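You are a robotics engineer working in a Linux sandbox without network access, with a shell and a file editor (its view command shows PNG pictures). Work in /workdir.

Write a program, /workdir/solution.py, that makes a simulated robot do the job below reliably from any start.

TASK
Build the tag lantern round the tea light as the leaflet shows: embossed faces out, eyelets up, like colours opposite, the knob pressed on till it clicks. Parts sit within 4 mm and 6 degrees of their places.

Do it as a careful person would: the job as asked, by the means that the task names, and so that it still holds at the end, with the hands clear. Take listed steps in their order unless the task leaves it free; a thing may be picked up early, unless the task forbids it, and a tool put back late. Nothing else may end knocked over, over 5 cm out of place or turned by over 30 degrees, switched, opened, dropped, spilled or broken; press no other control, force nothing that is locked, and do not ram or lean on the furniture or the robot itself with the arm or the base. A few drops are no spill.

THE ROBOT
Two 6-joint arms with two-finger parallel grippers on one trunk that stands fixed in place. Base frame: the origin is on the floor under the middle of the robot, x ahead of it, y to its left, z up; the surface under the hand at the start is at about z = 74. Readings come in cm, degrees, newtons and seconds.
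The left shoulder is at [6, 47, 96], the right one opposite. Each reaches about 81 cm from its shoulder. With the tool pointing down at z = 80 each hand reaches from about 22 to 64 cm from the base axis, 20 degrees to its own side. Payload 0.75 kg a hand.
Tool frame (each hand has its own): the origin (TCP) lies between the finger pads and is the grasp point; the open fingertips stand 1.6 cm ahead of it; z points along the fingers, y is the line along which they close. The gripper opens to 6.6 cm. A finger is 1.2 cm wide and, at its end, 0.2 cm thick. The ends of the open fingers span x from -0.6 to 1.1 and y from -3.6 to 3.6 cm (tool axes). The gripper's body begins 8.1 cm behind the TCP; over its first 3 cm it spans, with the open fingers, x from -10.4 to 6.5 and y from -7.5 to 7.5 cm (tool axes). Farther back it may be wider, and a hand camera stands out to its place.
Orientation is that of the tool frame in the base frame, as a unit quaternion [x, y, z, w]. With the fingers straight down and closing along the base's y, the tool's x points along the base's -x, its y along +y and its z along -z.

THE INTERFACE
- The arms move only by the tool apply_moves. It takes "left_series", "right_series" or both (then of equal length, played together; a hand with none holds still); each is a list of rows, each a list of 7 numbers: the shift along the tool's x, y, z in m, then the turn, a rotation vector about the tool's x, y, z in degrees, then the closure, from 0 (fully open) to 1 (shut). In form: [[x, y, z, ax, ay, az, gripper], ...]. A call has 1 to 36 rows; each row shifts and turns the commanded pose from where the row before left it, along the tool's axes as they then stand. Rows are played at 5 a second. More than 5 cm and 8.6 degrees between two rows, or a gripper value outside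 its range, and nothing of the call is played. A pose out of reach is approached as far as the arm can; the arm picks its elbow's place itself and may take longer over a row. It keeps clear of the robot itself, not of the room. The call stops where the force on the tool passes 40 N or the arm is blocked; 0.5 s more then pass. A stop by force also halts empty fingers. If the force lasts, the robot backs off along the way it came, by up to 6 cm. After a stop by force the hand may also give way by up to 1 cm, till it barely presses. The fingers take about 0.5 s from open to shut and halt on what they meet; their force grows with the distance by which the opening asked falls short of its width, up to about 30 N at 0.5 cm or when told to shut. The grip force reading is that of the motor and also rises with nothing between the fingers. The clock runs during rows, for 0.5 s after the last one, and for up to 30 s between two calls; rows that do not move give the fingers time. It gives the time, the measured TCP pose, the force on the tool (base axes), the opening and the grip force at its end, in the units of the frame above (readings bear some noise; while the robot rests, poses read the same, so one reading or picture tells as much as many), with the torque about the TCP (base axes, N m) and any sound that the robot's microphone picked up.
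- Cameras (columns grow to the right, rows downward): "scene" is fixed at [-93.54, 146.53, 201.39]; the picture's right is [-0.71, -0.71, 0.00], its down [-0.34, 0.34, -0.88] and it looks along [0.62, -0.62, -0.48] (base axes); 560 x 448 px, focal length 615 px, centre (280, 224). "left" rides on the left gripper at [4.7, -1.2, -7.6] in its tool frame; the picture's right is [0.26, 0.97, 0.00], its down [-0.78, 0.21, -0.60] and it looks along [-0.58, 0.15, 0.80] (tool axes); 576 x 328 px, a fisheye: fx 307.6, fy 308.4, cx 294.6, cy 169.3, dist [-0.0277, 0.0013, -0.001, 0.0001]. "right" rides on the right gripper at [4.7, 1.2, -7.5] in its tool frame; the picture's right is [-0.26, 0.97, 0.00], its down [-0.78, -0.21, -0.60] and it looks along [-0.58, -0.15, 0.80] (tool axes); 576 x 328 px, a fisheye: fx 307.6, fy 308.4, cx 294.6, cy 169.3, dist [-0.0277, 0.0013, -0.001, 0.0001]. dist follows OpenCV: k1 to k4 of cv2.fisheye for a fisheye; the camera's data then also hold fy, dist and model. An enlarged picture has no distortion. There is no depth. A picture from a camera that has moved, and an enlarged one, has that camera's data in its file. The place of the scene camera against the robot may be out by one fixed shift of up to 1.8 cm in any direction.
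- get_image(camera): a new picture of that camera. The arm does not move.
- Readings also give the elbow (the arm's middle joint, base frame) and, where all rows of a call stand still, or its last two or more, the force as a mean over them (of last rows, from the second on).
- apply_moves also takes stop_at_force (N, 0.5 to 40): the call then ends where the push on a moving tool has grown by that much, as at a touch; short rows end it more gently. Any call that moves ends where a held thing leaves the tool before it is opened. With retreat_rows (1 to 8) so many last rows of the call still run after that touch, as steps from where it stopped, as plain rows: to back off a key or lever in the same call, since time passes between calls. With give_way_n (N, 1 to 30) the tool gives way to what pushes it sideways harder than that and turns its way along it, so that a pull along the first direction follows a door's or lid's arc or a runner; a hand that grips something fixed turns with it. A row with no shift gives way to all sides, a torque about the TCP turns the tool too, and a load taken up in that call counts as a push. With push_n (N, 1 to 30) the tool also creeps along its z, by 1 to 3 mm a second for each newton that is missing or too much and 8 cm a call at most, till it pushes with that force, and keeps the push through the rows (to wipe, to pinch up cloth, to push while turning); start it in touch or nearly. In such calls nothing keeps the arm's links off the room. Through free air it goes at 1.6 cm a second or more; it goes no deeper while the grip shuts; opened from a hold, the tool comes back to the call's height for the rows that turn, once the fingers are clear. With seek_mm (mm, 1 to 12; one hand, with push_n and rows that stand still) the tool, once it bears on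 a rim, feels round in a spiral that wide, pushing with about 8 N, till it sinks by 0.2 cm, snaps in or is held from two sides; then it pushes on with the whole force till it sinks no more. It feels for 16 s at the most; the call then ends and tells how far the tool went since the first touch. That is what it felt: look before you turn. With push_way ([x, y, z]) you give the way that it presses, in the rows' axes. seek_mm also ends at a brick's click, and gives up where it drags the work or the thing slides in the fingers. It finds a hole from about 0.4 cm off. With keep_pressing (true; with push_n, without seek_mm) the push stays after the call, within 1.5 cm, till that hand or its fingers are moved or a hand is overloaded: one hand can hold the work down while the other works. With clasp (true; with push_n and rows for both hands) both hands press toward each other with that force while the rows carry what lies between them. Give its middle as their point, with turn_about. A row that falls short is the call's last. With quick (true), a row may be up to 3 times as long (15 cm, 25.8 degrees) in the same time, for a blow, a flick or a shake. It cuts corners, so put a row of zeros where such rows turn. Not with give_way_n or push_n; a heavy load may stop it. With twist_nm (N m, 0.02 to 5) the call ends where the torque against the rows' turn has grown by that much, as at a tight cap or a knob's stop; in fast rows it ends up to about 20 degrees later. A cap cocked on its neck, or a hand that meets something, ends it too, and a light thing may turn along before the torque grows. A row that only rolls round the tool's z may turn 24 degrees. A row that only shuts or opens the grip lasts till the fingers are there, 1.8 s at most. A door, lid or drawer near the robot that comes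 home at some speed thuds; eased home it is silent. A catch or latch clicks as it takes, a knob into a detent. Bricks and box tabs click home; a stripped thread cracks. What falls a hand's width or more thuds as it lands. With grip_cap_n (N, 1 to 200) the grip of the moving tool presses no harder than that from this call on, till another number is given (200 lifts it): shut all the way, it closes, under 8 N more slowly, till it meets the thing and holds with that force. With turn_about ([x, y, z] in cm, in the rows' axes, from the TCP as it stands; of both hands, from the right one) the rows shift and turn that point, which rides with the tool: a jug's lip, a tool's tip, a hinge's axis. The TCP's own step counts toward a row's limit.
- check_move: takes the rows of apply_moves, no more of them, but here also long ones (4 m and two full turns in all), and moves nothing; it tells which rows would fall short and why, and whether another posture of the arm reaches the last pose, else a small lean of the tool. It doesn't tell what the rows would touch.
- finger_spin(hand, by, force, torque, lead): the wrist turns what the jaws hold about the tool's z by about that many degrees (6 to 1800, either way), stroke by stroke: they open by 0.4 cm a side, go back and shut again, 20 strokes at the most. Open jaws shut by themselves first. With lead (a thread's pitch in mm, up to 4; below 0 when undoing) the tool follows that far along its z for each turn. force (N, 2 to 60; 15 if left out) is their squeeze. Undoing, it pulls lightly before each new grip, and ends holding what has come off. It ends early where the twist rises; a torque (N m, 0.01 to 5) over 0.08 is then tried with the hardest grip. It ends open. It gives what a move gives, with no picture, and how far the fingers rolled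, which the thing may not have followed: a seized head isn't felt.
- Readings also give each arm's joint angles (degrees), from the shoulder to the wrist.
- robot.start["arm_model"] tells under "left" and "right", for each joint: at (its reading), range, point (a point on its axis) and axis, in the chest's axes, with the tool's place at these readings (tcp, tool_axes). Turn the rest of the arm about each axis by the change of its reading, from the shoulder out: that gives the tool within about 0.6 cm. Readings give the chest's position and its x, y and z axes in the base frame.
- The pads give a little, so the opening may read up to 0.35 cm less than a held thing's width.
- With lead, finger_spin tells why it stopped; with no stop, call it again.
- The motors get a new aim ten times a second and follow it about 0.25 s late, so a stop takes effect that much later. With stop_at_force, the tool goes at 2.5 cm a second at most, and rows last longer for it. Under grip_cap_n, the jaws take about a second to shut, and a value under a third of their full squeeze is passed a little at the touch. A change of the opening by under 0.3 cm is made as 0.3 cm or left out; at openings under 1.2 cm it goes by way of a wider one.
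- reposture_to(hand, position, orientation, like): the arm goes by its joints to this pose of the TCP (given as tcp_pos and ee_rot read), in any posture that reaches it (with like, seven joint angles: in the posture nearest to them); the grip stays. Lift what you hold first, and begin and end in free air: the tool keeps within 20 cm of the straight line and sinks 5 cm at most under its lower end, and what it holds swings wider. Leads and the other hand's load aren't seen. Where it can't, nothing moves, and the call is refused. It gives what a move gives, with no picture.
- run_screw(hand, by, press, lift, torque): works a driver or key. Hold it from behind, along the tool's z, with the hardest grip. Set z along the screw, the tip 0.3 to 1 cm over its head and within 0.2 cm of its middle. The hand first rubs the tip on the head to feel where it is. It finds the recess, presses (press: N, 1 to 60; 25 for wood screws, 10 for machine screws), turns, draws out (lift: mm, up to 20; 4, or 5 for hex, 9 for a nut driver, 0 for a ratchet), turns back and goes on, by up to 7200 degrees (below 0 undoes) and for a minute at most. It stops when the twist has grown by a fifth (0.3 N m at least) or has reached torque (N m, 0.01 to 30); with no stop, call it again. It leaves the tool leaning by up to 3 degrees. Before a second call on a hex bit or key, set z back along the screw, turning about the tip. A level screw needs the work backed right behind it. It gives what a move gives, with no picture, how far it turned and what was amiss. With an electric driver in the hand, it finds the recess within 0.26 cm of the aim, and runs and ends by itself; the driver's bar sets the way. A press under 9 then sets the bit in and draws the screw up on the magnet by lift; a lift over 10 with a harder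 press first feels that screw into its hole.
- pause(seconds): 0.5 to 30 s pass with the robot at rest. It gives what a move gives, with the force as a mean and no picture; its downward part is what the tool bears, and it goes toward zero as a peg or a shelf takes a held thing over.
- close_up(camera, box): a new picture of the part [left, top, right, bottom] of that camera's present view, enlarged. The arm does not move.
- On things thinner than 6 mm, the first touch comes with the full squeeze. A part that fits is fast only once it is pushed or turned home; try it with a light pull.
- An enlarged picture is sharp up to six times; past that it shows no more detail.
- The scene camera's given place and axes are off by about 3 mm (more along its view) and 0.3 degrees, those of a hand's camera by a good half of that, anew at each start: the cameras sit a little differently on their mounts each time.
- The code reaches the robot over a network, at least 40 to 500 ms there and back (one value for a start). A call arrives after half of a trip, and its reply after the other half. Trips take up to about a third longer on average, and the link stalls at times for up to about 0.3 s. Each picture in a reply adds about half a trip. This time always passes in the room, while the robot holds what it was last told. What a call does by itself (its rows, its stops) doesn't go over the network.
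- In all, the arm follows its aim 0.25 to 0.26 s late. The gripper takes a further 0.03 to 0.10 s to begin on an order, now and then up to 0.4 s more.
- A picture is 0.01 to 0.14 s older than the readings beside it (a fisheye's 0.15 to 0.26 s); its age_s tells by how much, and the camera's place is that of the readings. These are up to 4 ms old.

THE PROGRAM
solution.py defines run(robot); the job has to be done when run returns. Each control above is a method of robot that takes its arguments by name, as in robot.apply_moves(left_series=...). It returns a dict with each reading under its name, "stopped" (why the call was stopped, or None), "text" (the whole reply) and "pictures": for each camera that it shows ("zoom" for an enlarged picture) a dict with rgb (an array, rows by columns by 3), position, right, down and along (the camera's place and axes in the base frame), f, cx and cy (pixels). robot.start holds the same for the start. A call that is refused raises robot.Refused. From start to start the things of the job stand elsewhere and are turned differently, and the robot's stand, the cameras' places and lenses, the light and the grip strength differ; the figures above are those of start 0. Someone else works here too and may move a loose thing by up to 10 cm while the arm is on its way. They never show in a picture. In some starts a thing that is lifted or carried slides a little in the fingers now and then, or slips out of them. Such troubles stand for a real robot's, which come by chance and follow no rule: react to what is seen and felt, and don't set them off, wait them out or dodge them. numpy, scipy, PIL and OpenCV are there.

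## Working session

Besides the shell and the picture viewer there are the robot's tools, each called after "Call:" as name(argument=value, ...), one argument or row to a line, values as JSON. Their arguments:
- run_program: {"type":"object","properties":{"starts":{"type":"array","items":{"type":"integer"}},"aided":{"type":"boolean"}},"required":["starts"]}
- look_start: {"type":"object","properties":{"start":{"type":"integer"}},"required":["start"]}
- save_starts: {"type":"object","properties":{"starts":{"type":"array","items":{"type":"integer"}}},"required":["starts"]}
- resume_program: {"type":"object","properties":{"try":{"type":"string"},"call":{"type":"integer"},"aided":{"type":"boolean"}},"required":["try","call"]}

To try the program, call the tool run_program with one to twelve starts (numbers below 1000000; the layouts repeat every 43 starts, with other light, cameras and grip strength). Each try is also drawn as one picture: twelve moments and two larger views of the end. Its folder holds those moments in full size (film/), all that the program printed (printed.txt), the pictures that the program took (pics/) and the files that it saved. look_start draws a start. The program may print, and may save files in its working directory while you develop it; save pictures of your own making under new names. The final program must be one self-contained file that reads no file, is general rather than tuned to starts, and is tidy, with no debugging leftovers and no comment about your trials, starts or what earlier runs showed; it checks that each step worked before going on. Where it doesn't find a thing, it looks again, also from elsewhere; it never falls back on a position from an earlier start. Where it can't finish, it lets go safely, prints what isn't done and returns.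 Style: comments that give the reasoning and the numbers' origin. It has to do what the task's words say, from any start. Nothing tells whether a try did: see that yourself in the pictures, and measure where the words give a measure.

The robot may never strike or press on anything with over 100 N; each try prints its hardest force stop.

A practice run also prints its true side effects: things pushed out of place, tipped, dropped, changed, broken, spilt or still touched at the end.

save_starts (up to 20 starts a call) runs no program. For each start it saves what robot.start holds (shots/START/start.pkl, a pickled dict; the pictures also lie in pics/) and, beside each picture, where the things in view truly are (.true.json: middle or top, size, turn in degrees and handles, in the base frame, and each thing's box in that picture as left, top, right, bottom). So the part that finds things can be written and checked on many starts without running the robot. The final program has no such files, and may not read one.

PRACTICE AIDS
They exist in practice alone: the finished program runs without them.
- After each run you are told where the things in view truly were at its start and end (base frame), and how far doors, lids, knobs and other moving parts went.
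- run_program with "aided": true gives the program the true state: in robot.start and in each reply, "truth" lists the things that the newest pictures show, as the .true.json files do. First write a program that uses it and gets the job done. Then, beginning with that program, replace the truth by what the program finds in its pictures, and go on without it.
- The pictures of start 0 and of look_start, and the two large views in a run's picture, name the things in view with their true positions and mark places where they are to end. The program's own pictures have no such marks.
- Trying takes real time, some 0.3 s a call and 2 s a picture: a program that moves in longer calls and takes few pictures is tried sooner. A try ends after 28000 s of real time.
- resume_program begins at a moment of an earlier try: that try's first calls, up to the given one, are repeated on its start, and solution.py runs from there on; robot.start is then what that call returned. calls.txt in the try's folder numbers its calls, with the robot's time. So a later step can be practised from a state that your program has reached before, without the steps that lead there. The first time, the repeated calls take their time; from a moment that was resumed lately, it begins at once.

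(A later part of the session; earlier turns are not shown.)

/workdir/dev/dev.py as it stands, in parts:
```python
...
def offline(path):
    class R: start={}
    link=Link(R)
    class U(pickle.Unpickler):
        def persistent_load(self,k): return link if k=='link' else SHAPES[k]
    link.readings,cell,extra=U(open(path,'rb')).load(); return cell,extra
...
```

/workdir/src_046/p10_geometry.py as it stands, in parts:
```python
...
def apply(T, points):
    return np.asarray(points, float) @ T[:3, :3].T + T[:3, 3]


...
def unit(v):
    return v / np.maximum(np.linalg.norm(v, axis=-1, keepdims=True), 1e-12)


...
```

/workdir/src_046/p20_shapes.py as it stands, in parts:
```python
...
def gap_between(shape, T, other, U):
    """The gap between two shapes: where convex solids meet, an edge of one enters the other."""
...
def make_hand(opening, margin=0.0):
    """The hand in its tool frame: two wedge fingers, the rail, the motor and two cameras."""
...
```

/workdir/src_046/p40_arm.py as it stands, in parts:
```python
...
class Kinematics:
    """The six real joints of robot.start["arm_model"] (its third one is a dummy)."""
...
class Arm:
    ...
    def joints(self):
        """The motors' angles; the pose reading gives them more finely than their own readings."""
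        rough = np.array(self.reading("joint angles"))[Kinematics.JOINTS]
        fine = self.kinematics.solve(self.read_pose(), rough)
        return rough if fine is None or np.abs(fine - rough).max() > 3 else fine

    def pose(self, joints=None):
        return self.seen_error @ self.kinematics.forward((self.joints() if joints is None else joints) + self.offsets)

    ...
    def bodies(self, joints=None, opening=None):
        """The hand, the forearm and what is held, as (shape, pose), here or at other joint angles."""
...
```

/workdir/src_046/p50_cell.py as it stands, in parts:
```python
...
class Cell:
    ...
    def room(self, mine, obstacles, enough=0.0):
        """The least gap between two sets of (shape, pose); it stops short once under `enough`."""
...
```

```bash
cd /workdir && cat src/p40_arm.py src/p50_cell.py
```

```text
# ======================================================================================
# The arms.
# ======================================================================================

class Kinematics:
    """The six real joints of robot.start["arm_model"] (its third one is a dummy)."""

    JOINTS = [0, 1, 3, 4, 5, 6]

    def __init__(self, model, chest):
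        self.home = np.array(model["at"])[self.JOINTS]
        self.limits = np.array(model["range"])[self.JOINTS]
        self.points = apply(chest, np.array(model["point"])[self.JOINTS])
        self.axes = unit(np.array(model["axis"])[self.JOINTS]) @ chest[:3, :3].T
        self.tool = chest @ rigid(model["tcp"], model["tool_axes"])

    def chain(self, joints):
        """The tool's pose, and a point on each joint's axis with that axis."""
        R, shift = np.eye(3), np.zeros(3)
        points, axes = np.empty((6, 3)), np.empty((6, 3))
        for i, angle in enumerate(joints - self.home):
            points[i], axes[i] = R @ self.points[i] + shift, R @ self.axes[i]
            R = R @ turn(self.axes[i] * angle)
            shift = points[i] - R @ self.points[i]
        return pose(shift, R) @ self.tool, points, axes

    def forward(self, joints):
        return self.chain(joints)[0]

    def posture(self, T):
        """Rough joint angles for a pose, elbow up and wrist bent down; None if out of reach.

        By the arm model both links are 30.3 cm long, the upper one is set off by 11.3
        degrees, and the TCP lies 20 cm beyond the wrist."""
        wrist = T[:3, 3] - 20 * T[:3, 2] - self.points[1]
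        far = np.linalg.norm(wrist)
        if far > 60.5:
            return None
        bend, slope = np.arccos(far / 60.6) / RAD, np.arccos(wrist[2] / far) / RAD
        R = turn([0, -slope - bend, 0]) @ turn([0, 0, -bearing(wrist)]) @ T[:3, :3]
        mirror = np.sign(self.axes[0, 2])  # the left arm counts its rolling joints the other way
        return np.array([mirror * bearing(wrist), slope - bend - 11.3, 2 * bend + 11.3,
                         mirror * bearing(R[:, 2]), tilt_of(R), mirror * bearing([-R[2, 0], R[2, 1]])])

    def solve(self, T, joints):
        """Joint angles for a pose, by damped Newton steps from `joints`; None if out of reach."""
        for _ in range(30):
            now, points, axes = self.chain(joints)
            miss = np.r_[T[:3, 3] - now[:3, 3], cv2.Rodrigues(T[:3, :3] @ now[:3, :3].T)[0].ravel() / RAD]
            if np.abs(miss).max() < 2e-3:
                return joints
            J = np.vstack([RAD * np.cross(axes, now[:3, 3] - points).T, axes.T])
            step = J.T @ np.linalg.solve(J @ J.T + 1e-5 * np.eye(6), miss)
            joints = joints + step * min(1.0, 25 / np.abs(step).max())
        return None


def is_easy(joints):
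    """Inside the joints' ranges, clear of a straight elbow or wrist, where the arm stalls or swings
    round, and with the elbow at most 8 cm farther out than the shoulder: a wall stands beside the table."""
    outward = -30 * np.sin(joints[0] * RAD) * np.sin(joints[1] * RAD)
    inside = (joints > [-170, -100, 24, -125, 14, -168]) & (joints < [170, 67, 165, 125, 122, 168])
    return outward < 8 and inside.all()


# How far a hand may truly be from its readings: at first, and once the offsets are known.
RAW_DOUBT = (1.2, 1.2, 0.8, 3.5, 3.5, 3.0)
HAND_DOUBT = (0.25, 0.25, 0.25, 0.5, 0.5, 0.7)
SOFTNESS = np.array([1, 1, 1, 3, 3, 3])  # of the joints, against each other: the wrist has the smaller motors


class Link:
    """The robot, its latest readings, and whether it has heard something click home."""

    def __init__(self, robot):
        self.robot, self.readings, self.clicked = robot, robot.start, False

    def call(self, control, **arguments):
        try:
            reply = getattr(self.robot, control)(**arguments)
        except self.robot.Refused as refusal:
            raise Trouble(f"{control} was refused: {refusal}") from refusal
        if "time_s" in reply:
            self.readings = reply
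        if "out of reach" in reply["text"]:  # such a call isn't stopped, but it ends somewhere else
            reply["stopped"] = reply["stopped"] or "it would have met the other arm or a joint's limit"
        self.clicked |= any(line.startswith("heard") and ("snap" in line or "click" in line)
                            for line in reply["text"].splitlines())
        return reply


class Arm:
    """One arm, with what has been learnt about its errors.

    Three poses are kept apart: the commanded one, the one that the motors read (which
    trails the command by the joints' friction) and the true one (the readings plus fixed
    joint offsets, plus what the latest picture showed beyond them)."""

    def __init__(self, link, side):
        start = link.robot.start
        self.link, self.side = link, side
        chest = rigid(start["chest position"], start["chest axes"])
        self.kinematics = Kinematics(start["arm_model"][side], chest)
        self.shoulder = self.kinematics.points[1]
        self.command = self.read_pose()
        self.closure = 0.0
        self.offsets = np.zeros(6)
        self.seen_error = np.eye(4)
        self.doubt = RAW_DOUBT
        # Per joint, command minus reading = sag + direction * friction; both are learnt.
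        self.lag = np.c_[np.zeros(6), [0.35, 0.65, 0.2, 0.2, 0.1, 0.2]]
        self.lag_doubt = np.array([np.diag([0.2, 0.12]) ** 2] * 6)
        picture = start["pictures"][side]
        self.lens = {key: value for key, value in picture.items() if key != "rgb"}
        self.gain = white_balance(picture["rgb"], np.ones(3))
        eye = rigid(picture["position"], [picture[axis] for axis in ("right", "down", "along")])
        self.mount = inverse(self.command) @ eye
        # What is held rides on the pads; it can slide on them and pivot about the closing line.
        self.pads = Body(np.eye(4), doubt=(0.2, 0.12, 0.2, 0.8, 2.0, 1.0))
        self.held = None
        self.refresh()

    def refresh(self):
        """New bodies for the hand and its camera; earlier pictures keep theirs."""
        self.hand = Body(self.pose(), make_hand(round(self.reading("opening"), 1)), doubt=self.doubt, name=self.side)
        self.camera = Body(self.mount, parent=self.hand)
        self.pads.parent = self.hand

    def hold(self, part, grip):
        """The fingers have shut on a part; `grip` is the tool's pose in the part's frame."""
        self.pads.T = np.eye(4)
        part.T, part.parent, self.held = inverse(grip), self.pads, part

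    def release(self):
        """What was held is held no longer; returns it."""
        part, self.held = self.held, None
        if part:
            part.attach(None)
        return part

    def carrying(self, T):
        """The tool's pose that brings the held part to pose T."""
        return T @ inverse(self.pads.T @ self.held.T)

    def reading(self, name):
        return self.link.readings[f"{self.side}_{name}"]

    def read_pose(self):
        return pose(self.reading("tcp_pos"), Rotation.from_quat(self.reading("ee_rot")).as_matrix())

    def joints(self):
        """The motors' angles; the pose reading gives them more finely than their own readings."""
        rough = np.array(self.reading("joint angles"))[Kinematics.JOINTS]
        fine = self.kinematics.solve(self.read_pose(), rough)
        return rough if fine is None or np.abs(fine - rough).max() > 3 else fine

    def pose(self, joints=None):
        return self.seen_error @ self.kinematics.forward((self.joints() if joints is None else joints) + self.offsets)

    def posture(self, T):
        """Rough motor angles for a true pose, or None where the arm would move badly."""
        joints = self.kinematics.posture(T)
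        return joints - self.offsets if joints is not None and is_easy(joints - self.offsets) else None

    def bodies(self, joints=None, opening=None):
        """The hand, the forearm and what is held, as (shape, pose), here or at other joint angles."""
        T, points, axes = self.kinematics.chain((self.joints() if joints is None else joints) + self.offsets)
        T = self.seen_error @ T
        forearm = pose(points[2], np.c_[np.cross(axes[2], axes[3]), axes[2], axes[3]])
        hand = self.hand.shape if opening is None else make_hand(opening)
        held = [(self.held.shape, T @ self.pads.T @ self.held.T)] if self.held else []
        return [(hand, T), (FOREARM, forearm)] + held

    def correct(self, T):
        """A picture has shown that the tool is truly at T."""
        error = T @ inverse(self.pose()) @ self.seen_error
        self.seen_error = rigid(error[:3, 3], error[:3, :3].T)  # else rounding would treble each time

    def solve(self, T, near=None):
        near = self.joints() if near is None else near
        joints = self.kinematics.solve(inverse(self.seen_error) @ T, near + self.offsets)
        return None if joints is None else joints - self.offsets

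    def reach(self, T, near=None):
        joints = self.solve(T, near)
        if joints is None:
            raise Trouble(f"the {self.side} arm can't reach {np.round(T[:3, 3])}")
        return joints

    def rows_through(self, path):
        """Rows that lead the command through these joint angles, one row for each."""
        rows = []
        for joints in path:
            T = self.kinematics.forward(joints)
            step = inverse(self.command) @ T
            parts = int(max(np.linalg.norm(step[:3, 3]) / 4.9, np.linalg.norm(turn_of(step)) / 8.5)) + 1
            spin = turn_of(step) / parts
            for k in range(parts):
                rows.append([*(turn(-k * spin) @ step[:3, 3] / parts / 100), *spin, self.closure])
            self.command = T
        return rows

    def play(self, rows):
        for first in range(0, len(rows), 36):
            series = [[float(value) for value in row] for row in rows[first:first + 36]]
            reply = self.link.call("apply_moves", **{f"{self.side}_series": series})
            if reply["stopped"]:
                self.lose_command()
                break
        self.refresh()
        if self.held and "left the tool" in (reply["stopped"] or ""):
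            raise Slipped(self.release())
        return reply

    def lose_command(self):
        """After a stop the command lies somewhere near the reading."""
        self.command = self.read_pose()
        self.lag[:, 0] = 0
        self.lag_doubt[:, 0, 0] += 0.5 ** 2

    def follow(self, path, free=True):
        """Moves through joint angles, each joint's command leading by its friction. An arm that is
        held up goes back the way it came.

        `free` says that nothing is touched, so the lag at the end tells of the joints alone."""
        first = self.joints()
        before, way, aims = first, np.zeros(6), []
        for joints in path:
            # Under 0.06 degrees (0.5 mm) a joint is better left resting in its dead band.
            step = joints - before
            way = np.where(np.abs(step) > 0.06, np.sign(step), way)
            before = np.where(np.abs(step) > 0.06, joints, before)
            aims.append(joints + self.lag[:, 0] + 0.9 * way * self.lag[:, 1])
        stopped = self.play(self.rows_through(aims + aims[-1:]))["stopped"]
        miss = difference(self.pose(), self.pose(path[-1]))
        if stopped or (free and (np.linalg.norm(miss[:3]) > 2.5 or np.linalg.norm(miss[3:]) > 6)):
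            route = np.array([first, *path])
            back = route[np.linalg.norm(route - self.joints(), axis=1).argmin()::-1]
            self.play(self.rows_through(back + self.lag[:, 0]))
            self.lose_command()
            raise Trouble(f"the {self.side} arm was held up on its way ({stopped or 'something is in it'})")
        if free:
            self.learn_lag(aims[-1], way, first)

    def learn_lag(self, aim, way, first):
        """One Kalman step for each joint that has moved the way it was led."""
        now = self.joints()
        travelled = np.abs(now - first).sum()
        for i, noise in enumerate((0.06, 0.08, 0.08, 0.4, 0.2, 0.4)):
            P = self.lag_doubt[i] + np.diag([1e-3, 1e-4]) * (0.2 + travelled / 5)
            if way[i]:
                h = np.array([1.0, way[i]])
                gain = P @ h / (h @ P @ h + noise ** 2)
                self.lag[i] += gain * (aim[i] - now[i] - h @ self.lag[i])
                self.lag[i, 1] = np.clip(self.lag[i, 1], 0, 1.2)
                P = P - np.outer(gain, h @ P)
            self.lag_doubt[i] = P

    def line(self, *poses, step=2.0, free=True):
        """Moves the true tool along straight lines, `step` cm (or thrice as many degrees) a row."""
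        path, joints, here = [], self.joints(), self.pose()
        for T in poses:
            way = difference(T, here)
            count = int(max(np.linalg.norm(way[:3]) / step, np.linalg.norm(way[3:]) / (3 * step))) + 1
            for part in np.arange(1, count + 1) / count:
                joints = self.reach(between(here, T, part), joints)
                path.append(joints)
            here = T
        self.follow(path, free)

    def settle(self, T, within=0.04, tries=8, point=(0, 0, 0)):
        """Repeats a short move until that point of the tool is `within` so many cm of its aim."""
        for _ in range(tries):
            if np.abs(apply(self.pose(), point) - apply(T, point)).max() < within:
                break
            self.line(T)

    def creep(self, *poses):
        """Goes through poses that lie in one direction, a short move for each. Every move makes up for
        most of what the joints fell short in the last, which keeps the tool within 1.5 mm of its line."""
        for T in poses:
            self.line(T, step=0.4, free=False)
            self.lag[:, 0] += 0.6 * (self.reach(T) - self.joints())

    def dipped(self, joints, point, z):
        """These joint angles with the shoulder alone turned until a point of the tool is at height z."""
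        for _ in range(3):
            T, points, axes = self.kinematics.chain(joints + self.offsets)
            at = apply(self.seen_error @ T, point)
            joints = joints + np.eye(6)[1] * (z - at[2]) / (RAD * np.cross(axes[1], at - points[1])[2])
        return joints

    def bear_down(self, joints, depth):
        """Commands the tool `depth` cm below where it is held up at these joint angles. Each joint is
        wound up in proportion to its lever, so the push is straight down though the arm is springy."""
        T, points, axes = self.kinematics.chain(joints + self.offsets)
        levers = RAD * np.cross(axes, T[:3, 3] - points)[:, 2]
        wind = -levers * SOFTNESS
        aim = joints + self.lag[:, 0] + wind * depth / -(wind @ levers)
        return self.play(self.rows_through([aim, aim]))

    def grip(self, opening):
        """Opens or shuts the fingers to that many cm, and tells what they then read."""
        self.closure = float(np.clip(1 - opening / 6.55, 0, 1))
        self.play([[0] * 6 + [self.closure]] * 2)
        return self.reading("opening")


class Trouble(Exception):
    """A step can't be done."""


class Lost(Trouble):
    """A part isn't where it was thought to be."""

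    def __init__(self, part, why="isn't where it should be"):
        super().__init__(f"the {part.name} {why}")
        self.part = part


class Slipped(Lost):
    def __init__(self, part):
        super().__init__(part, "has slipped out of the fingers")


# ======================================================================================
# The cell: both arms among the things, free paths, and looking.
# ======================================================================================

def strain(joints):
    """0 for an easy posture; about 1 for a stretched elbow or a straight or twisted wrist."""
    return (ramp(joints[2], 50, 24) ** 2 + ramp(joints[4], 35, 14) ** 2 + ramp(joints[4], 105, 122) ** 2
            + 0.5 * (joints[3] / 90) ** 2 + (joints[5] / 165) ** 4)


class Cell:
    def __init__(self, robot):
        self.link = Link(robot)
        self.left, self.right = Arm(self.link, "left"), Arm(self.link, "right")
        table, stand = ((15, 100), (-75, 75), (60, TABLE_Z)), ((-25, 20), (-65, 65), (60, 86))
        wall = (-25, 100), (-75, -62), (60, 140)
        self.furniture = [Body(np.eye(4), make_blocks(box)) for box in (table, stand, wall)]
        self.things = []
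        self.last_look, self.stale = None, []  # where a hand last looked from, and where that came to nothing

    def other(self, arm):
        return self.right if arm is self.left else self.left

    def obstacles(self, arm, ignore=()):
        """All that this arm must keep clear of, as (shape, pose)."""
        standing = [body for body in self.furniture + self.things if body not in ignore and not (
            body.rides_on(self.left.hand) or body.rides_on(self.right.hand))]
        return [(body.shape, body.world) for body in standing]

    def room(self, mine, obstacles, enough=0.0):
        """The least gap between two sets of (shape, pose); it stops short once under `enough`."""
        least = 6.0
        for shape, T in mine:
            for other, U in obstacles:
                least = min(least, gap_between(shape, T, other, U))
                if least < enough:
                    return least
        return least

    def choose(self, arm, options, obstacles, margin=0.2):
        """The best of several plans, each (cost, [(tool pose, opening), ...], *whatever is to be returned).

        Strained postures and narrow gaps add to the cost."""
        postures, gaps, ranked = {}, {}, []
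        for cost, stations, *rest in options:
            keys = [((np.round(T, 3) + 0.0).tobytes(), opening) for T, opening in stations]
            for key, (T, _) in zip(keys, stations):
                if key not in postures:
                    postures[key] = arm.posture(T)
                if postures[key] is None:
                    break
            else:
                ranked.append((cost + max(strain(postures[key]) for key in keys), keys, stations, rest))
        best, best_cost = None, np.inf
        for cost, keys, stations, rest in sorted(ranked, key=lambda plan: plan[0]):
            if cost >= best_cost:
                break
            for key, (T, opening) in zip(keys, stations):
                if key not in gaps:
                    gaps[key] = self.room([(make_hand(opening), T), arm.bodies(postures[key])[1]], obstacles, margin)
                if gaps[key] < margin:
                    break
            else:
                cost += sum(0.6 * ramp(gaps[key], margin + 1.0, margin) ** 2 for key in keys)
                if cost < best_cost:
                    best, best_cost = rest, cost
        return best

    def travel(self, arm, T, margin=1.5):
        """Goes to a pose by the joints, over whatever stands between."""
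        arm.seen_error = np.eye(4)
        first, last = arm.joints(), arm.posture(T)
        last = None if last is None else arm.solve(T, last)
        if last is None:
            raise Trouble(f"the {arm.side} arm can't reach {np.round(T[:3, 3])}")
        obstacles = self.obstacles(arm) + self.other(arm).bodies()
        ends = [(arm.pose(end)[:3, 3], self.room(arm.bodies(end), obstacles, -9) - 0.15) for end in (first, last)]
        if ends[1][1] < -0.3:
            raise Trouble(f"there is no room for the {arm.side} hand at {np.round(T[:3, 3])}")

        def is_free(a, b):
            path = pace([a, b])
            for joints in path[len(path) // 2:] + path[:len(path) // 2]:
                mine = arm.bodies(joints)
                if is_easy(a) and is_easy(b) and not is_easy(joints):
                    return False
                # Within 5 cm of either end the gap may be as narrow as it is there.
                tcp = mine[0][1][:3, 3]
                need = min(margin, *(gap + 0.3 * max(0, np.linalg.norm(tcp - at) - 5) for at, gap in ends))
                if self.room(mine, obstacles, need) < need:
                    return False
            return True

        if is_free(first, last):
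            return arm.follow(pace([first, last]))
        # Routes grow from both ends until two of them meet: first up, then back along the fingers, then anyhow.
        routes, random = ([[first]], [[last]]), np.random.default_rng(0)
        for attempt in range(240):
            own, others = routes[attempt % 2], routes[1 - attempt % 2]
            stage = attempt // 2
            route = own[-1] if stage < 6 else own[random.integers(len(own))]
            here = arm.pose(route[-1])
            step = -5 * here[:3, 2] if stage % 2 else 6 * UP
            if stage >= 6:
                step, here = step + random.normal(size=3) * 5, here @ pose(R=turn(random.normal(size=3) * 12))
            via = arm.solve(shifted(here, step), route[-1])
            if via is not None and is_easy(via) and is_free(route[-1], via):
                own.append(route + [via])
                for far in others[::-1][:4]:
                    if is_free(via, far[-1]):
                        route = own[-1] + far[::-1]
                        return arm.follow(pace(route[::-1] if attempt % 2 else route))
        raise Trouble(f"the {arm.side} arm has no free way to {np.round(T[:3, 3])}")

    def picture(self, arm, points=None, pad=0.6):
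        """An enlarged picture of these points and `pad` cm round them, or the camera's whole view."""
        blockers = [arm.hand, self.other(arm).hand] + self.things
        if points is None or not len(points):
            picture = self.link.call("get_image", camera=arm.side)["pictures"][arm.side]
            gain = white_balance(picture["rgb"], arm.gain)
            arm.gain = 0.7 * arm.gain + 0.3 * gain  # exposure changes with the view; enlarged pictures get the mean
            return View(picture, arm.camera, blockers, gain)
        local = apply(inverse(arm.camera.world), points)
        pixels = project(arm.lens, local)
        pad *= arm.lens["f"] / np.linalg.norm(local, axis=1).min()
        low, high = np.maximum(pixels.min(0) - pad, 0), np.minimum(pixels.max(0) + pad, HAND_PICTURE)
        half = np.minimum(max(48, (high - low).max() / 2), HAND_PICTURE / 2)  # 96 pixels make a sixfold zoom
        middle = np.clip((low + high) / 2, half, HAND_PICTURE - half)
        box = [int(value) for value in (*(middle - half), *(middle + half))]
        picture = self.link.call("close_up", camera=arm.side, box=box)["pictures"]["zoom"]
        return View(picture, arm.camera, blockers, arm.gain)

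    def viewpoint(self, arm, points, distance, slant, azimuth=None, extra=(), sight=()):
        """A free pose from which the camera sees the points, from about `distance` cm away,
        `slant` degrees off the vertical and, if given, looking toward one of the `azimuth` directions.

        `extra` lists further obstacles, and `sight` what may hide the points."""
        middle = points.mean(0)
        obstacles = self.obstacles(arm) + self.other(arm).bodies() + list(extra)
        radial = bearing(middle - arm.shoulder)
        ranked = []
        for toward, lean, roll, up, far in itertools.product(
                range(-75, 76, 15), (0, 15, 30, 45, 60), (0, -45, 45, -90, 90), (15, 3), (1, 1.2, 1.45, 1.75)):
            T = tool((0, 0, 0), radial + toward, lean, roll)
            way = T[:3, :3] @ arm.mount[:3, :3] @ [0, -np.sin(up * RAD), np.cos(up * RAD)]
            cost = ((np.arccos(-way[2]) / RAD - slant) / 15) ** 2 + 3 * (far - 1) + abs(roll) / 300 + 0.2 * (up < 10)
            if azimuth is not None:
                cost += (np.abs(wrap(bearing(way) - np.array(azimuth))).min() / 20) ** 2
            if cost < 6:
                eye = middle - way * distance * far
                T[:3, 3] = eye - T[:3, :3] @ arm.mount[:3, 3]
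                joints = arm.posture(T)
                if joints is not None:
                    cost += 3 * any(np.linalg.norm(T[:3, 3] - at) < 6 for at in self.stale)
                    ranked.append((cost + strain(joints), joints, T, eye))
        best, best_cost = None, np.inf
        for cost, joints, T, eye in sorted(ranked, key=lambda option: option[0]):
            if cost >= best_cost:
                break
            mine = arm.bodies(joints)
            cost += 8 * (1 - in_sight(eye, points, [*sight, *mine]).mean())
            if cost < best_cost and self.room(mine, obstacles, 2.5) >= 2.5:
                best, best_cost = T, cost
        if best is None:
            raise Trouble(f"the {arm.side} hand finds no place to look from")
        self.last_look = best[:3, 3]
        return best


def pace(route):
    """Joint angles along a route, one set for a row; each leg starts and ends gently."""
    path = []
    for a, b in zip(route, route[1:]):
        # About 3 cm or 7 degrees of the tool's motion make the longest step.
        length = np.abs((b - a) / [3, 3, 4, 7, 7, 7]).max()
        count = int(1.4 * length) + 2 if length > 0 else 0
        path += [a + (b - a) * (1 - np.cos(np.pi * k / count)) / 2 for k in range(1, count + 1)]
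    return path or [route[-1]]


HAND_PICTURE = np.array([576, 328])
```

```bash
cd /workdir && sed -n '55,66p' runs/048_start399/moves.txt | cut -c1-330; sed -n '/def make_hand/,/^FOREARM/p' src/p20_shapes.py; grep -n "FOREARM" -A3 src/p20_shapes.py | head; grep -n "def gap_between" -A22 src/p20_shapes.py; grep -l "would meet the other arm" runs/*/moves.txt; ls runs/048_start399/film
```

```text
92 apply_moves left 36 {} t 200.0 [41.09, 1.31, 93.2] q [49.1, 38.2, 0.0, 58.5, 10.3, 70.4, -27.2] F [-6.8, 7.0, -1.3] op 3.64  []
93 apply_moves left 16 {} t 203.8 [35.67, -5.95, 82.05] q [58.7, 50.4, 0.0, 57.8, 7.5, 56.8, -21.4] F [0.7, -0.5, 1.6] op 3.64  []
94 apply_moves left 2 {} t 204.7 [35.41, -6.01, 80.48] q [59.0, 51.9, 0.0, 57.8, 7.5, 55.8, -21.4] F [-0.2, 1.0, 1.9] op 3.64  []
95 apply_moves right 36 {} t 214.4 [27.97, -6.51, 105.71] q [71.1, 24.3, 0.0, 59.7, -23.1, 101.8, 82.0] F [-3.3, -8.6, -3.1] op 4.24  []
96 apply_moves right 20 {} t 218.9 [22.22, -0.14, 91.18] q [82.3, 35.4, 0.0, 71.3, -29.7, 82.3, 110.8] F [0.1, 1.7, 1.9] op 4.24  []
101 apply_moves left 3 {} t 220.9 [34.88, -5.56, 79.13] q [61.7, 47.0, 0.0, 72.0, -2.4, 38.3, -14.7] F [5.5, -8.3, -3.6] op 3.64  []
106 apply_moves left 2 {} t 222.8 [34.89, -5.53, 79.41] q [61.7, 46.5, 0.0, 72.5, -2.4, 37.9, -14.5] F [4.7, -8.6, -3.1] op 3.64  []
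107 apply_moves left 2 {} t 223.7 [34.8, -5.53, 79.45] q [61.8, 46.4, 0.0, 72.6, -2.4, 37.9, -14.5] F [4.6, -6.5, -3.8] op 3.64  []
108 apply_moves left 2 {} t 224.8 [34.75, -5.53, 79.48] q [61.8, 46.2, 0.0, 73.1, -2.2, 37.2, -14.9] F [4.3, -8.6, -3.7] op 3.64  []
109 apply_moves left 2 {} t 225.6 [34.73, -5.5, 79.47] q [61.8, 46.2, 0.0, 73.1, -2.2, 37.4, -14.9] F [1.6, -3.9, -1.2] op 3.64 STOP it would have met the other arm or a joint's limit ['left hand out of reach, approached as far as the arm can: row 1 (row 1: the arm would meet the other arm; short by 0.9 cm and 1.0 degrees)']
110 apply_moves left 2 {} t 226.5 [34.73, -5.5, 79.49] q [61.8, 46.1, 0.0, 73.1, -2.2, 37.4, -14.9] F [2.4, -2.9, -2.5] op 3.64  []
111 apply_moves right 36 {} t 227.4 [22.28, -0.26, 91.02] q [82.2, 35.5, 0.0, 71.5, -29.7, 82.2, 110.9] F [0.0, 0.9, 1.9] op 4.24 STOP it would have met the other arm or a joint's limit ['right hand out of reach, approached as far as the arm can: row 1 (row 1: the arm would meet the other arm; short by 1.9 cm and 1.0 degrees)']
def make_hand(opening, margin=0.0):
    """The hand in its tool frame: two wedge fingers, the rail, the motor and two cameras."""
    shape = Shape()
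    m = margin
    sections = (FINGER_END, ((-2.8, 2.8), (0.35, 2.2), -4.0), ((-2.8, 2.8), (0.45, 2.7), -5.5),
                ((-2.1, 2.1), (0.45, 2.7), -8.1))
    for side in (1, -1):
        shape.solid(np.vstack([finger_section(np.add(x, (-m, m)), np.add(y, (-m, m)), z + m * (z > 0), opening, side)
                               for x, y, z in sections]), edges=False)
    for x, y, z in (((-2.2, 2.2), (-7.5, 7.5), (-10.8, -8.1)), ((-3.6, 3.6), (-4.5, 4.5), (-11.0, -10.2)),
                    ((-4.2, 2.2), (-3.0, 3.0), (-20.0, -10.2)), ((-13.5, -4.0), (-2.4, 2.4), (-15.0, -9.4)),
                    ((2.2, 6.5), (-2.4, 2.4), (-10.6, -8.1))):
        shape.solid(box_corners(*[(low - m, high + m) for low, high in (x, y, z)]), edges=False)
    return shape


def make_blocks(*boxes):
    """An obstacle made of boxes, each given by its ranges in x, y and z."""
    shape = Shape()
    for box in boxes:
        shape.solid(box_corners(*box), edges=False)
    return shape


# The boards' origins are the middles of their top faces, x pointing away from the robot.
SLAB = (-13, 13), (-13, 13), (TABLE_Z - BOARD_Z, 0)
POST_PLACES = [(8.5, y) for y in (-9, -3, 3, 9)]
TAG_PLACES = [(x, y) for x in (4, 10) for y in (-5.5, 5.5)]
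POST_BOARD = make_blocks(SLAB, ((6.7, 10.3), (-10.9, 10.9), (0, 1.4)),
                         *[((-8.5, -0.5), (y - 0.5, y + 0.5), (0, 0.8)) for y in (2.3, 9.9)])
TAG_BOARD = make_blocks(SLAB, ((-9.5, -3.4), (1.4, 7.5), (0, 1.0)),
                        *[((x - 1, x + 1), (y - 3.2, y + 3.2), (0, 2.2)) for x, y in TAG_PLACES])
FOREARM = make_blocks(((-3.2, 3.2), (-3.2, 3.2), (-3, 33)))
246:FOREARM = make_blocks(((-3.2, 3.2), (-3.2, 3.2), (-3, 33)))
247-FOOT, POST, TEA_LIGHT, FRAME, ROOF = make_foot(), make_post(), make_tea_light(), make_frame(), make_roof()
248-PINK_TAG, TEAL_TAG, KNOB = make_tag(is_pink), make_tag(is_teal), make_knob()
80:def gap_between(shape, T, other, U):
81-    """The gap between two shapes: where convex solids meet, an edge of one enters the other."""
82-    across = inverse(U) @ T
83-    corners = apply(across, shape.corners)
84-    apart = np.maximum(corners.min(0) - other.high, other.low - corners.max(0)).max()
85-    if apart > 3:
86-        return apart
87-    near = other.distance(apply(across, shape.dots))
88-    return min(near, shape.distance(apply(inverse(across), other.dots)))
89-
90-
91-def square(half, z, centre=(0, 0)):
92-    return np.array([[centre[0] + half * x, centre[1] + half * y, z]
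93-                     for x, y in ((1, -1), (1, 1), (-1, 1), (-1, -1))])
94-
95-
96-def circle(radius, z, centre=(0, 0), sides=24):
97-    return round_stack((radius, z), sides=sides) + [centre[0], centre[1], 0]
98-
99-
100-TABLE_Z = 74.0
101-BOARD_Z = TABLE_Z + 0.8
102-FOOT_HEIGHT = 2.2
runs/027_start10/moves.txt
runs/039_start114/moves.txt
runs/041_start114/moves.txt
runs/045_start315/moves.txt
runs/048_start399/moves.txt
00_0s.png
01_20s.png
02_34s.png
03_52s.png
04_68s.png
05_79s.png
06_104s.png
07_127s.png
08_157s.png
09_187s.png
10_214s.png
11_245s.png
```

View /workdir/runs/048_start399/film.png

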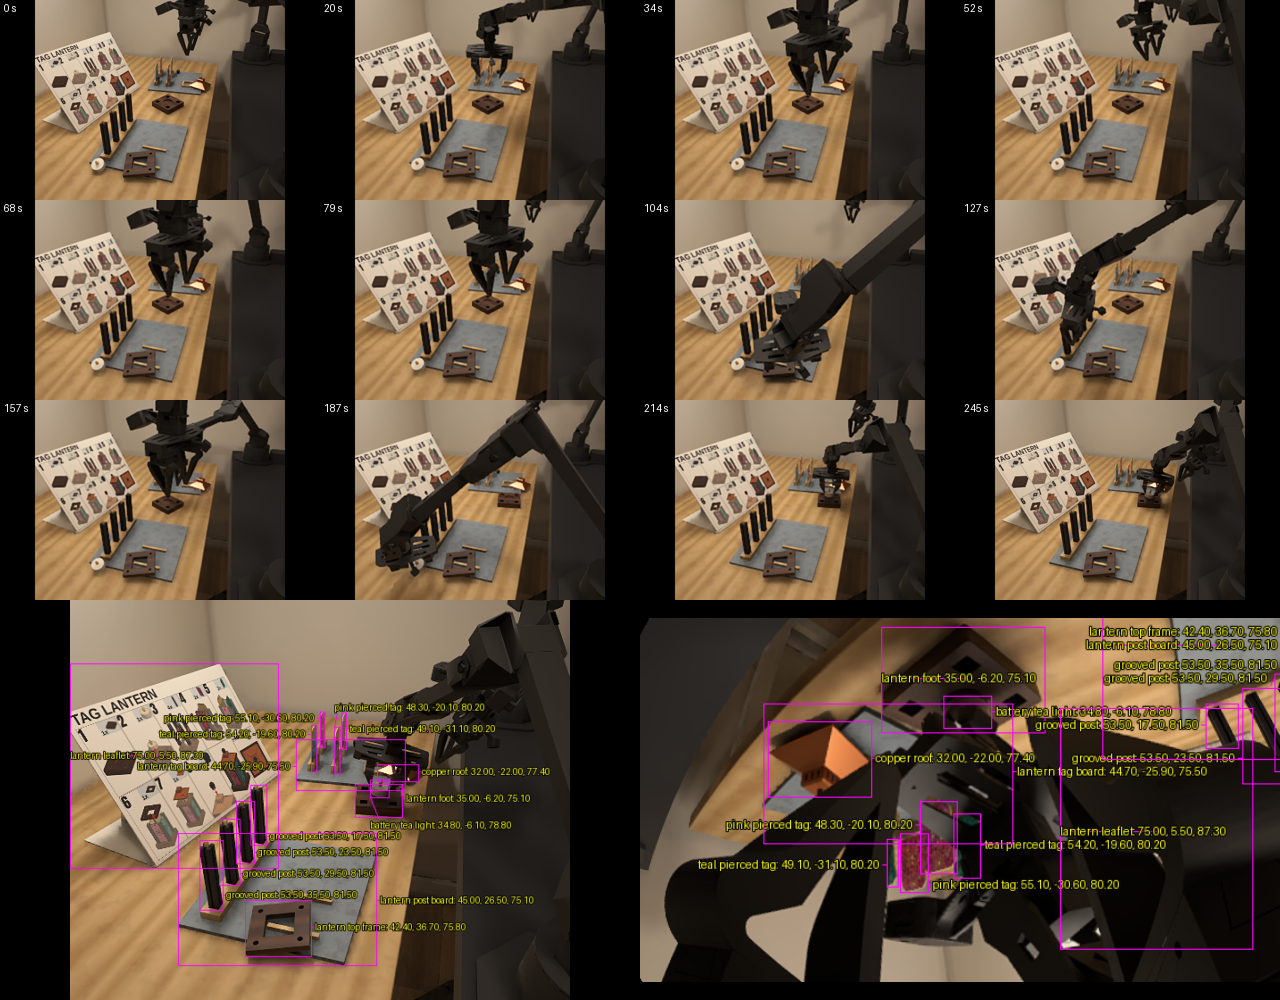

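```bash
cd /workdir && for r in 027_start10 039_start114 041_start114 045_start315; do echo == $r; grep -h -B2 -A3 -m1 "would meet the other arm" runs/$r/moves.txt | cut -c1-360; ls runs/$r/*.pkl | grep -v cp_[0-9] | head -5; done; cd dev; cat > t7.py <<'E'
from dev import *
import glob
for p in sorted(glob.glob('/workdir/runs/048_start399/fail_11[0-2]*.pkl')+glob.glob('/workdir/runs/045_start315/fail_*.pkl')):
    c,e=offline(p); print(p,c.left.joints(),c.right.joints())
    for a in (0,1):
        for b in (0,1): print('  L',a,'R',b,round(c.room([c.left.bodies()[a]],[c.right.bodies()[b]],-9),2))
E
python t7.py; rm -f log.txt moves.txt
```

```text
== 027_start10
871 apply_moves right 5 {} t 1357.3 [36.0, -5.02, 98.03] q [55.5, 32.4, 0.0, 57.8, -2.7, 88.4, 15.4] F [-0.6, -0.8, -4.0] op 1.54  ['stops so far: 1, the hardest at 40 N']
872 apply_moves left 24 {} t 1362.8 [29.36, 2.61, 96.12] q [62.3, 17.7, 0.0, 87.3, -0.2, 56.3, 3.1] F [-0.9, 0.1, 11.1] op 3.49  ['stops so far: 1, the hardest at 40 N']
876 apply_moves left 36 {} t 1364.8 [29.04, 3.45, 97.23] q [62.6, 16.8, 0.0, 85.9, -1.4, 60.9, 3.7] F [0.0, -0.4, -3.2] op 3.49  ['left hand out of reach, approached as far as the arm can: row 3 (row 3: the arm would meet the other arm; short by 1.6 cm and 0.0 degrees)', 'stops so far: 1, the hardest at 40 N']
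877 apply_moves left 18 {} t 1368.3 [31.97, -0.23, 92.95] q [61.5, 21.6, 0.0, 90.3, -1.3, 39.7, 5.2] F [-1.8, 0.6, 0.8] op 3.49 STOP stopped in row 15 (left hand): the force on the tool passed its limit at 40 N (the readings are from after the stop) (hand on the other arm); the commanded pose is now the measured one ['stops so far: 2, the hardest at 40 N', '
runs/027_start10/fail_696_plan.pkl
runs/027_start10/fail_877_travel.pkl
== 039_start114
301 apply_moves left 3 {} t 510.1 [31.23, -5.25, 83.89] q [70.5, 48.7, 0.0, 58.2, -20.4, 66.9, 86.7] F [-0.2, -0.6, 1.8] op 1.53  []
302 apply_moves right 36 {} t 519.5 [26.36, -12.87, 111.0] q [68.6, 12.7, 0.0, 66.3, -20.0, 108.0, 39.5] F [-2.1, -6.1, -3.3] op 4.25  []
303 apply_moves right 29 {} t 525.2 [17.44, -3.99, 96.89] q [87.2, 24.0, 0.0, 79.0, -27.8, 88.1, 63.9] F [-0.6, 6.9, 1.2] op 4.25  ['right hand out of reach, approached as far as the arm can: row 25 (row 25: the arm would meet the other arm; short by 0.9 cm and 0.0 degrees)']
304 apply_moves left 5 {} t 526.0 [31.26, -5.1, 83.58] q [70.5, 48.8, 0.0, 58.4, -20.3, 66.8, 86.8] F [-1.0, 0.5, 1.4] op 1.53  ['left hand out of reach, approached as far as the arm can: row 1 (row 1: the arm would meet the other arm; short by 2.4 cm and 2.0 degrees)']
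305 apply_moves left 5 {} t 527.6 [31.12, -4.8, 82.77] q [70.5, 49.5, 0.0, 58.7, -20.3, 67.0, 86.9] F [-2.0, 4.2, -1.4] op 1.53  []
306 apply_moves left 5 {} t 529.2 [31.21, -4.96, 82.68] q [70.4, 49.7, 0.0, 58.5, -20.3, 66.6, 86.9] F [0.6, -3.6, 1.9] op 1.53  []
runs/039_start114/cp_rec303.pkl
runs/039_start114/cp_rec310.pkl
runs/039_start114/cp_rec318.pkl
runs/039_start114/cp_rec345.pkl
runs/039_start114/cp_rec361.pkl
== 041_start114
315 apply_moves left 3 {} t 566.1 [31.14, -5.22, 83.85] q [70.6, 49.1, 0.0, 57.3, -19.9, 68.0, 87.0] F [-1.0, -0.4, 1.8] op 1.53  []
316 apply_moves right 36 {} t 575.5 [26.39, -12.8, 110.85] q [68.6, 13.4, 0.0, 65.6, -20.1, 108.7, 39.1] F [-1.8, -6.7, -3.2] op 4.25  []
317 apply_moves right 29 {} t 581.0 [17.57, -4.01, 96.85] q [87.1, 24.3, 0.0, 78.6, -28.0, 88.7, 63.6] F [-0.1, 6.9, 0.5] op 4.25 STOP it would have met the other arm or a joint's limit ['right hand out of reach, approached as far as the arm can: row 25 (row 25: the arm would meet the other arm; short by 1.1 cm and 0.0 degrees)']
318 apply_moves right 36 {} t 588.9 [33.13, -31.69, 114.54] q [32.7, -4.4, 0.0, 78.9, -5.3, 109.6, 11.4] F [4.2, 3.9, 2.6] op 4.25  []
319 apply_moves right 25 {} t 594.4 [30.9, -40.9, 104.79] q [10.9, -17.7, 0.0, 110.9, 3.7, 89.4, -6.4] F [4.0, 0.8, 2.3] op 4.25  []
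320 apply_moves right 4 {} t 595.8 [30.9, -40.51, 104.94] q [13.3, -17.5, 0.0, 110.4, 1.7, 89.6, -4.7] F [-3.9, -2.0, -3.2] op 4.25  []
runs/041_start114/cp_rec111.pkl
runs/041_start114/cp_rec146.pkl
runs/041_start114/cp_rec319.pkl
runs/041_start114/fail_319_travel.pkl
== 045_start315
552 apply_moves left 2 {} t 855.7 [38.78, -4.84, 90.04] q [56.6, 49.1, 0.0, 44.2, 3.5, 72.8, -27.0] F [8.4, -12.2, -0.7] op 2.18  []
553 apply_moves right 36 {} t 865.1 [37.13, -26.05, 114.14] q [45.8, 10.9, 0.0, 64.0, -25.0, 114.7, 42.3] F [-3.6, -4.2, -3.0] op 1.4  []
554 apply_moves right 31 {} t 867.5 [31.88, -9.54, 106.5] q [72.5, 29.1, 0.0, 59.8, -45.4, 109.1, 81.6] F [-1.5, -7.1, -1.0] op 1.4 STOP it would have met the other arm or a joint's limit ['right hand out of reach, approached as far as the arm can: row 9 (row 9: the arm would meet the other arm; short by 1.1 cm and 2.0 degrees)']
555 apply_moves right 36 {} t 868.4 [31.91, -9.49, 106.5] q [72.5, 29.1, 0.0, 59.8, -45.4, 109.0, 81.6] F [-2.4, -6.6, -1.4] op 1.4 STOP it would have met the other arm or a joint's limit ['right hand out of reach, approached as far as the arm can: row 1 (row 1: the arm would meet the other arm; short by 0.6 cm and 2.0 degrees)']
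556 apply_moves right 36 {} t 876.2 [32.11, -40.83, 104.47] q [14.6, -16.7, 0.0, 110.5, -1.7, 86.8, -3.3] F [3.4, 1.3, 1.4] op 1.4  []
557 apply_moves left 5 {} t 877.8 [38.72, -4.61, 93.09] q [56.8, 48.7, 0.0, 39.2, 2.6, 78.6, -26.6] F [-6.3, 8.9, -3.3] op 2.18  []
runs/045_start315/cp_rec555.pkl
runs/045_start315/cp_rec598.pkl
runs/045_start315/fail_555_travel.pkl
/workdir/runs/045_start315/fail_555_travel.pkl [ 56.68  48.81  44.51   3.58  72.69 -27.17] [ 72.56  29.09  59.87 -45.42 108.98  81.62]
  L 0 R 0 1.81
  L 0 R 1 6.0
  L 1 R 0 6.0
  L 1 R 1 6.0
/workdir/runs/048_start399/fail_112_travel.pkl [ 61.76  46.18  73.01  -2.21  37.55 -14.95] [ 82.26  35.4   71.68 -29.83  82.11 110.94]
  L 0 R 0 2.46
  L 0 R 1 6.0
  L 1 R 0 6.0
  L 1 R 1 6.0
```

```bash
cd /workdir/dev; cat > t8.py <<'E'
from dev import *
import glob,re
c,e=offline('/workdir/runs/048_start399/fail_112_travel.pkl')
for a in (c.left,c.right): a.offsets=np.zeros(6); a.seen_error=np.eye(4); a.held=None
def gap(q):
    L,R=c.left.bodies(q['left'],4.),c.right.bodies(q['right'],4.)
    return [round(float(min(6,gap_between(*a,*b))),1) for a in L for b in R]
out=[]
for d in sorted(glob.glob('/workdir/runs/04[1568]_*')+glob.glob('/workdir/runs/039_start114')):
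    q={}; seen=set()
    for l in open(d+'/moves.txt'):
        m=re.match(r'(\d+) apply_moves (\w+) .* q (\[[^]]*\])',l)
        if not m: continue
        q[m[2]]=np.array(eval(m[3]))[Kinematics.JOINTS]
        if len(q)<2: continue
        hit='would meet' in l
        k=tuple((np.r_[q['left'],q['right']]/3).round())
        if k in seen and not hit: continue
        seen.add(k)
        if np.linalg.norm(c.left.pose(q['left'])[:3,3]-c.right.pose(q['right'])[:3,3])>35: continue
        g=gap(q); out.append((min(g),hit,d[-12:],m[1],g))
out.sort()
for o in out[:45]: print(o)
print([o for o in out[45:] if o[1]])
print(np.histogram([o[0] for o in out],[-5,0,1,2,2.5,3,3.5,4,5,5.99,7]))
E
python t8.py; rm -f log.txt moves.txt
```

```text
(0.3, False, '041_start114', '200', [0.3, 6.0, 6.0, 6.0])
(0.8, False, '048_start391', '341', [0.8, 4.4, 6.0, 6.0])
(0.9, False, '046_start345', '238', [0.9, 6.0, 6.0, 6.0])
(0.9, False, '046_start345', '239', [0.9, 6.0, 6.0, 6.0])
(0.9, False, '048_start391', '346', [0.9, 4.5, 6.0, 6.0])
(0.9, False, '048_start391', '458', [0.9, 4.9, 6.0, 6.0])
(1.0, False, '048_start391', '347', [1.0, 4.4, 6.0, 6.0])
(1.0, False, '048_start391', '352', [1.0, 4.2, 6.0, 6.0])
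(1.0, False, '048_start391', '456', [1.0, 4.9, 6.0, 6.0])
(1.0, False, '048_start391', '457', [1.0, 4.9, 6.0, 6.0])
(1.0, True, '045_start315', '554', [1.0, 6.0, 6.0, 6.0])
(1.0, True, '045_start315', '555', [1.0, 6.0, 6.0, 6.0])
(1.1, False, '045_start326', '214', [1.1, 6.0, 6.0, 6.0])
(1.1, False, '046_start345', '233', [1.1, 6.0, 6.0, 6.0])
(1.2, False, '045_start326', '209', [1.2, 6.0, 6.0, 6.0])
(1.2, False, '048_start391', '280', [1.2, 6.0, 6.0, 6.0])
(1.2, False, '048_start391', '455', [1.2, 4.9, 6.0, 6.0])
(1.3, False, '048_start391', '371', [1.3, 2.8, 6.0, 6.0])
(1.3, False, '048_start417', '437', [1.3, 4.7, 6.0, 6.0])
(1.4, False, '046_start345', '245', [1.4, 6.0, 6.0, 6.0])
(1.4, False, '048_start391', '361', [1.4, 3.7, 6.0, 6.0])
(1.4, False, '048_start404', '226', [1.4, 6.0, 6.0, 6.0])
(1.5, False, '041_start221', '452', [1.5, 4.5, 6.0, 6.0])
(1.5, False, '045_start307', '676', [1.5, 4.7, 6.0, 6.0])
(1.5, False, '045_start315', '402', [1.5, 4.1, 6.0, 6.0])
(1.5, False, '045_start315', '403', [1.5, 4.0, 6.0, 6.0])
(1.5, False, '048_start391', '365', [1.5, 3.4, 6.0, 6.0])
(1.5, False, '048_start404', '389', [1.5, 3.9, 6.0, 6.0])
(1.6, False, '045_start315', '399', [1.6, 4.1, 6.0, 6.0])
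(1.6, False, '045_start315', '400', [1.6, 4.1, 6.0, 6.0])
(1.6, False, '045_start329', '487', [1.6, 4.2, 6.0, 6.0])
(1.6, False, '046_start359', '659', [3.3, 1.6, 6.0, 6.0])
(1.6, False, '048_start391', '265', [1.6, 6.0, 6.0, 6.0])
(1.6, False, '048_start391', '270', [1.6, 6.0, 6.0, 6.0])
(1.6, False, '048_start406', '395', [1.6, 5.1, 6.0, 6.0])
(1.7, False, '041_start216', '216', [1.7, 6.0, 6.0, 6.0])
(1.7, False, '041_start216', '222', [1.7, 6.0, 6.0, 6.0])
(1.7, False, '041_start216', '224', [1.7, 6.0, 6.0, 6.0])
(1.7, False, '041_start221', '447', [1.7, 4.5, 6.0, 6.0])
(1.7, False, '041_start221', '448', [1.7, 4.5, 6.0, 6.0])
(1.7, False, '041_start221', '449', [1.7, 4.5, 6.0, 6.0])
(1.7, False, '041_start221', '450', [1.7, 4.5, 6.0, 6.0])
(1.7, False, '041_start221', '459', [1.7, 4.4, 6.0, 6.0])
(1.7, False, '041_start239', '479', [1.7, 5.0, 6.0, 6.0])
(1.7, False, '045_start307', '623', [1.7, 4.6, 6.0, 6.0])
[(1.9, True, '039_start114', '310', [1.9, 6.0, 6.0, 6.0]), (2.2, True, '048_start399', '121', [2.2, 6.0, 6.0, 6.0]), (2.2, True, '048_start399', '125', [2.2, 6.0, 6.0, 6.0]), (2.2, True, '048_start399', '127', [2.2, 6.0, 6.0, 6.0]), (2.2, True, '048_start399', '129', [2.2, 6.0, 6.0, 6.0]), (2.2, True, '048_start399', '131', [2.2, 6.0, 6.0, 6.0]), (2.3, True, '039_start114', '309', [2.3, 6.0, 6.0, 6.0]), (2.3, True, '041_start114', '317', [2.3, 6.0, 5.5, 6.0]), (2.3, True, '048_start399', '111', [2.3, 6.0, 6.0, 6.0]), (2.3, True, '048_start399', '113', [2.3, 6.0, 6.0, 6.0]), (2.3, True, '048_start399', '115', [2.3, 6.0, 6.0, 6.0]), (2.3, True, '048_start399', '117', [2.3, 6.0, 6.0, 6.0]), (2.3, True, '048_start399', '119', [2.3, 6.0, 6.0, 6.0]), (2.3, True, '048_start399', '123', [2.3, 6.0, 6.0, 6.0]), (2.4, True, '039_start114', '303', [2.4, 6.0, 5.7, 6.0]), (2.4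, True, '039_start114', '304', [2.4, 6.0, 5.7, 6.0]), (2.4, True, '048_start399', '109', [2.4, 6.0, 6.0, 6.0])]
(array([  0,   6,  88, 238, 561, 805, 685, 963, 460, 415]), array([-5.  ,  0.  ,  1.  ,  2.  ,  2.5 ,  3.  ,  3.5 ,  4.  ,  5.  ,  5.99,  7.  ]))
```

```bash
cd /workdir/dev; cat > t9.py <<'E'
exec(open('t8.py').read().split('out=[]')[0])
from scipy.spatial import cKDTree
H=make_hand(4.)
def close(q):
    TL,TR=c.left.pose(q['left']),c.right.pose(q['right'])
    a,b=apply(TL,H.dots),apply(TR,H.dots); d,i=cKDTree(b).query(a); k=d.argmin()
    return d[k].round(1),H.dots[k].round(1),H.dots[i[k]].round(1),'dirL',(unit(b[i[k]]-a[k])@TL[:3,:3]).round(1),'dirR',(unit(a[k]-b[i[k]])@TR[:3,:3]).round(1)
for d,ns in (('045_start315',[554]),('039_start114',[303,304,305,309,310]),('048_start399',[108,109]),('027_start10',[876]),('041_start114',[200,317]),('048_start391',[341,458,280,371]),('046_start345',[238]),('045_start326',[214]),('048_start417',[437]),('048_start404',[226]),('041_start216',[216])):
    q={}
    for l in open('/workdir/runs/'+d+'/moves.txt'):
        m=re.match(r'(\d+) apply_moves (\w+) .* q (\[[^]]*\])',l)
        if not m: continue
        q[m[2]]=np.array(eval(m[3]))[Kinematics.JOINTS]
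        if int(m[1]) in ns: print(d,m[1],'HIT' if 'would meet' in l else '   ',min(gap(q)),*close(q))
E
python t9.py; rm -f log.txt moves.txt
```

```text
045_start315 554 HIT 1.0 1.2 [ -3.6  -3.  -20. ] [-2.8  4.2 -4. ] dirL [-0.  -1.   0.3] dirR [-0.9  0.4  0.2]
039_start114 303 HIT 2.4 3.0 [  2.2   0.3 -20. ] [-2.5 -4.  -3.4] dirL [ 0.9 -0.  -0.4] dirR [-0.8 -0.2  0.5]
039_start114 304 HIT 2.4 3.0 [  2.2   0.3 -20. ] [-2.3 -3.8 -2.9] dirL [ 1.  -0.  -0.3] dirR [-0.9 -0.2  0.4]
039_start114 305     2.4 3.1 [  2.2   0.3 -20. ] [-2.  -3.6 -2.3] dirL [ 0.9 -0.  -0.3] dirR [-0.9 -0.2  0.4]
039_start114 309 HIT 2.3 3.2 [  2.2  -1.  -20. ] [-0.2 -2.   1.6] dirL [ 0.7 -0.  -0.7] dirR [-0.7 -0.   0.8]
039_start114 310 HIT 1.9 2.3 [  2.2  -3.  -20. ] [-0.2 -2.3  1.6] dirL [ 0.9  0.  -0.4] dirR [-0.9 -0.2  0.5]
048_start399 108     2.4 3.3 [  0.9  -7.5 -10.8] [-0.2 -2.   1.6] dirL [ 0.  -0.7 -0.7] dirR [-0.4  0.2  0.9]
048_start399 109 HIT 2.4 3.3 [  0.9  -7.5 -10.8] [-0.2 -2.   1.6] dirL [ 0.  -0.7 -0.7] dirR [-0.4  0.2  0.9]
027_start10 876 HIT -2.7 0.2 [-9.4 -2.4 -9.4] [  2.9   4.5 -11. ] dirL [-0.5  0.   0.9] dirR [-0.1  0.7 -0.7]
041_start114 200     0.3 0.4 [-13.5  -2.4 -10. ] [-11.5  -2.4  -9.4] dirL [-0.5 -0.8 -0.1] dirR [-0.2 -0.8  0.6]
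041_start114 317 HIT 2.3 2.8 [  2.2   0.3 -20. ] [-2.5 -4.  -3.4] dirL [ 0.9  0.1 -0.4] dirR [-0.8 -0.2  0.5]
048_start391 280     1.2 2.0 [ -4.2  -3.  -20. ] [-13.5   2.4  -9.4] dirL [-0.3 -0.6 -0.7] dirR [-0.3  0.   1. ]
048_start391 341     0.8 1.1 [-10.8  -2.4  -9.4] [-2.2 -7.5 -8.8] dirL [-0.2 -0.7  0.7] dirR [-0.2 -1.  -0.1]
048_start391 371     1.3 1.5 [-0.4 -2.5  1. ] [-8.1 -2.4 -9.4] dirL [-0.2 -0.8  0.5] dirR [-0.1 -1.   0.1]
048_start391 458     0.9 1.3 [-0.2  2.3  1.6] [ -2.2   7.5 -10.8] dirL [-0.4  0.7  0.6] dirR [-0.7  0.7  0.2]
046_start345 238     0.9 1.1 [  2.2  -7.5 -10.8] [-0.2  2.3  1.6] dirL [ 0.1 -1.  -0.3] dirR [-0.7  0.5  0.5]
045_start326 214     1.1 1.2 [ -2.2  -7.5 -10.8] [-0.7  2.7  0.5] dirL [ 0.1 -1.  -0.1] dirR [-0.9 -0.2  0.4]
048_start417 437     1.3 1.5 [-0.2  2.3  1.6] [-9.4  2.4 -9.4] dirL [0.1 0.7 0.7] dirR [ 0.   1.  -0.2]
048_start404 226     1.4 1.9 [-12.8  -2.4 -15. ] [-12.8  -2.4  -9.4] dirL [-0.1 -0.7 -0.7] dirR [-0.1 -0.6  0.8]
041_start216 216     1.7 2.5 [ -4.2  -3.  -20. ] [-12.8  -2.4  -9.4] dirL [-0.5 -0.2 -0.9] dirR [-0.   0.2  1. ]
```

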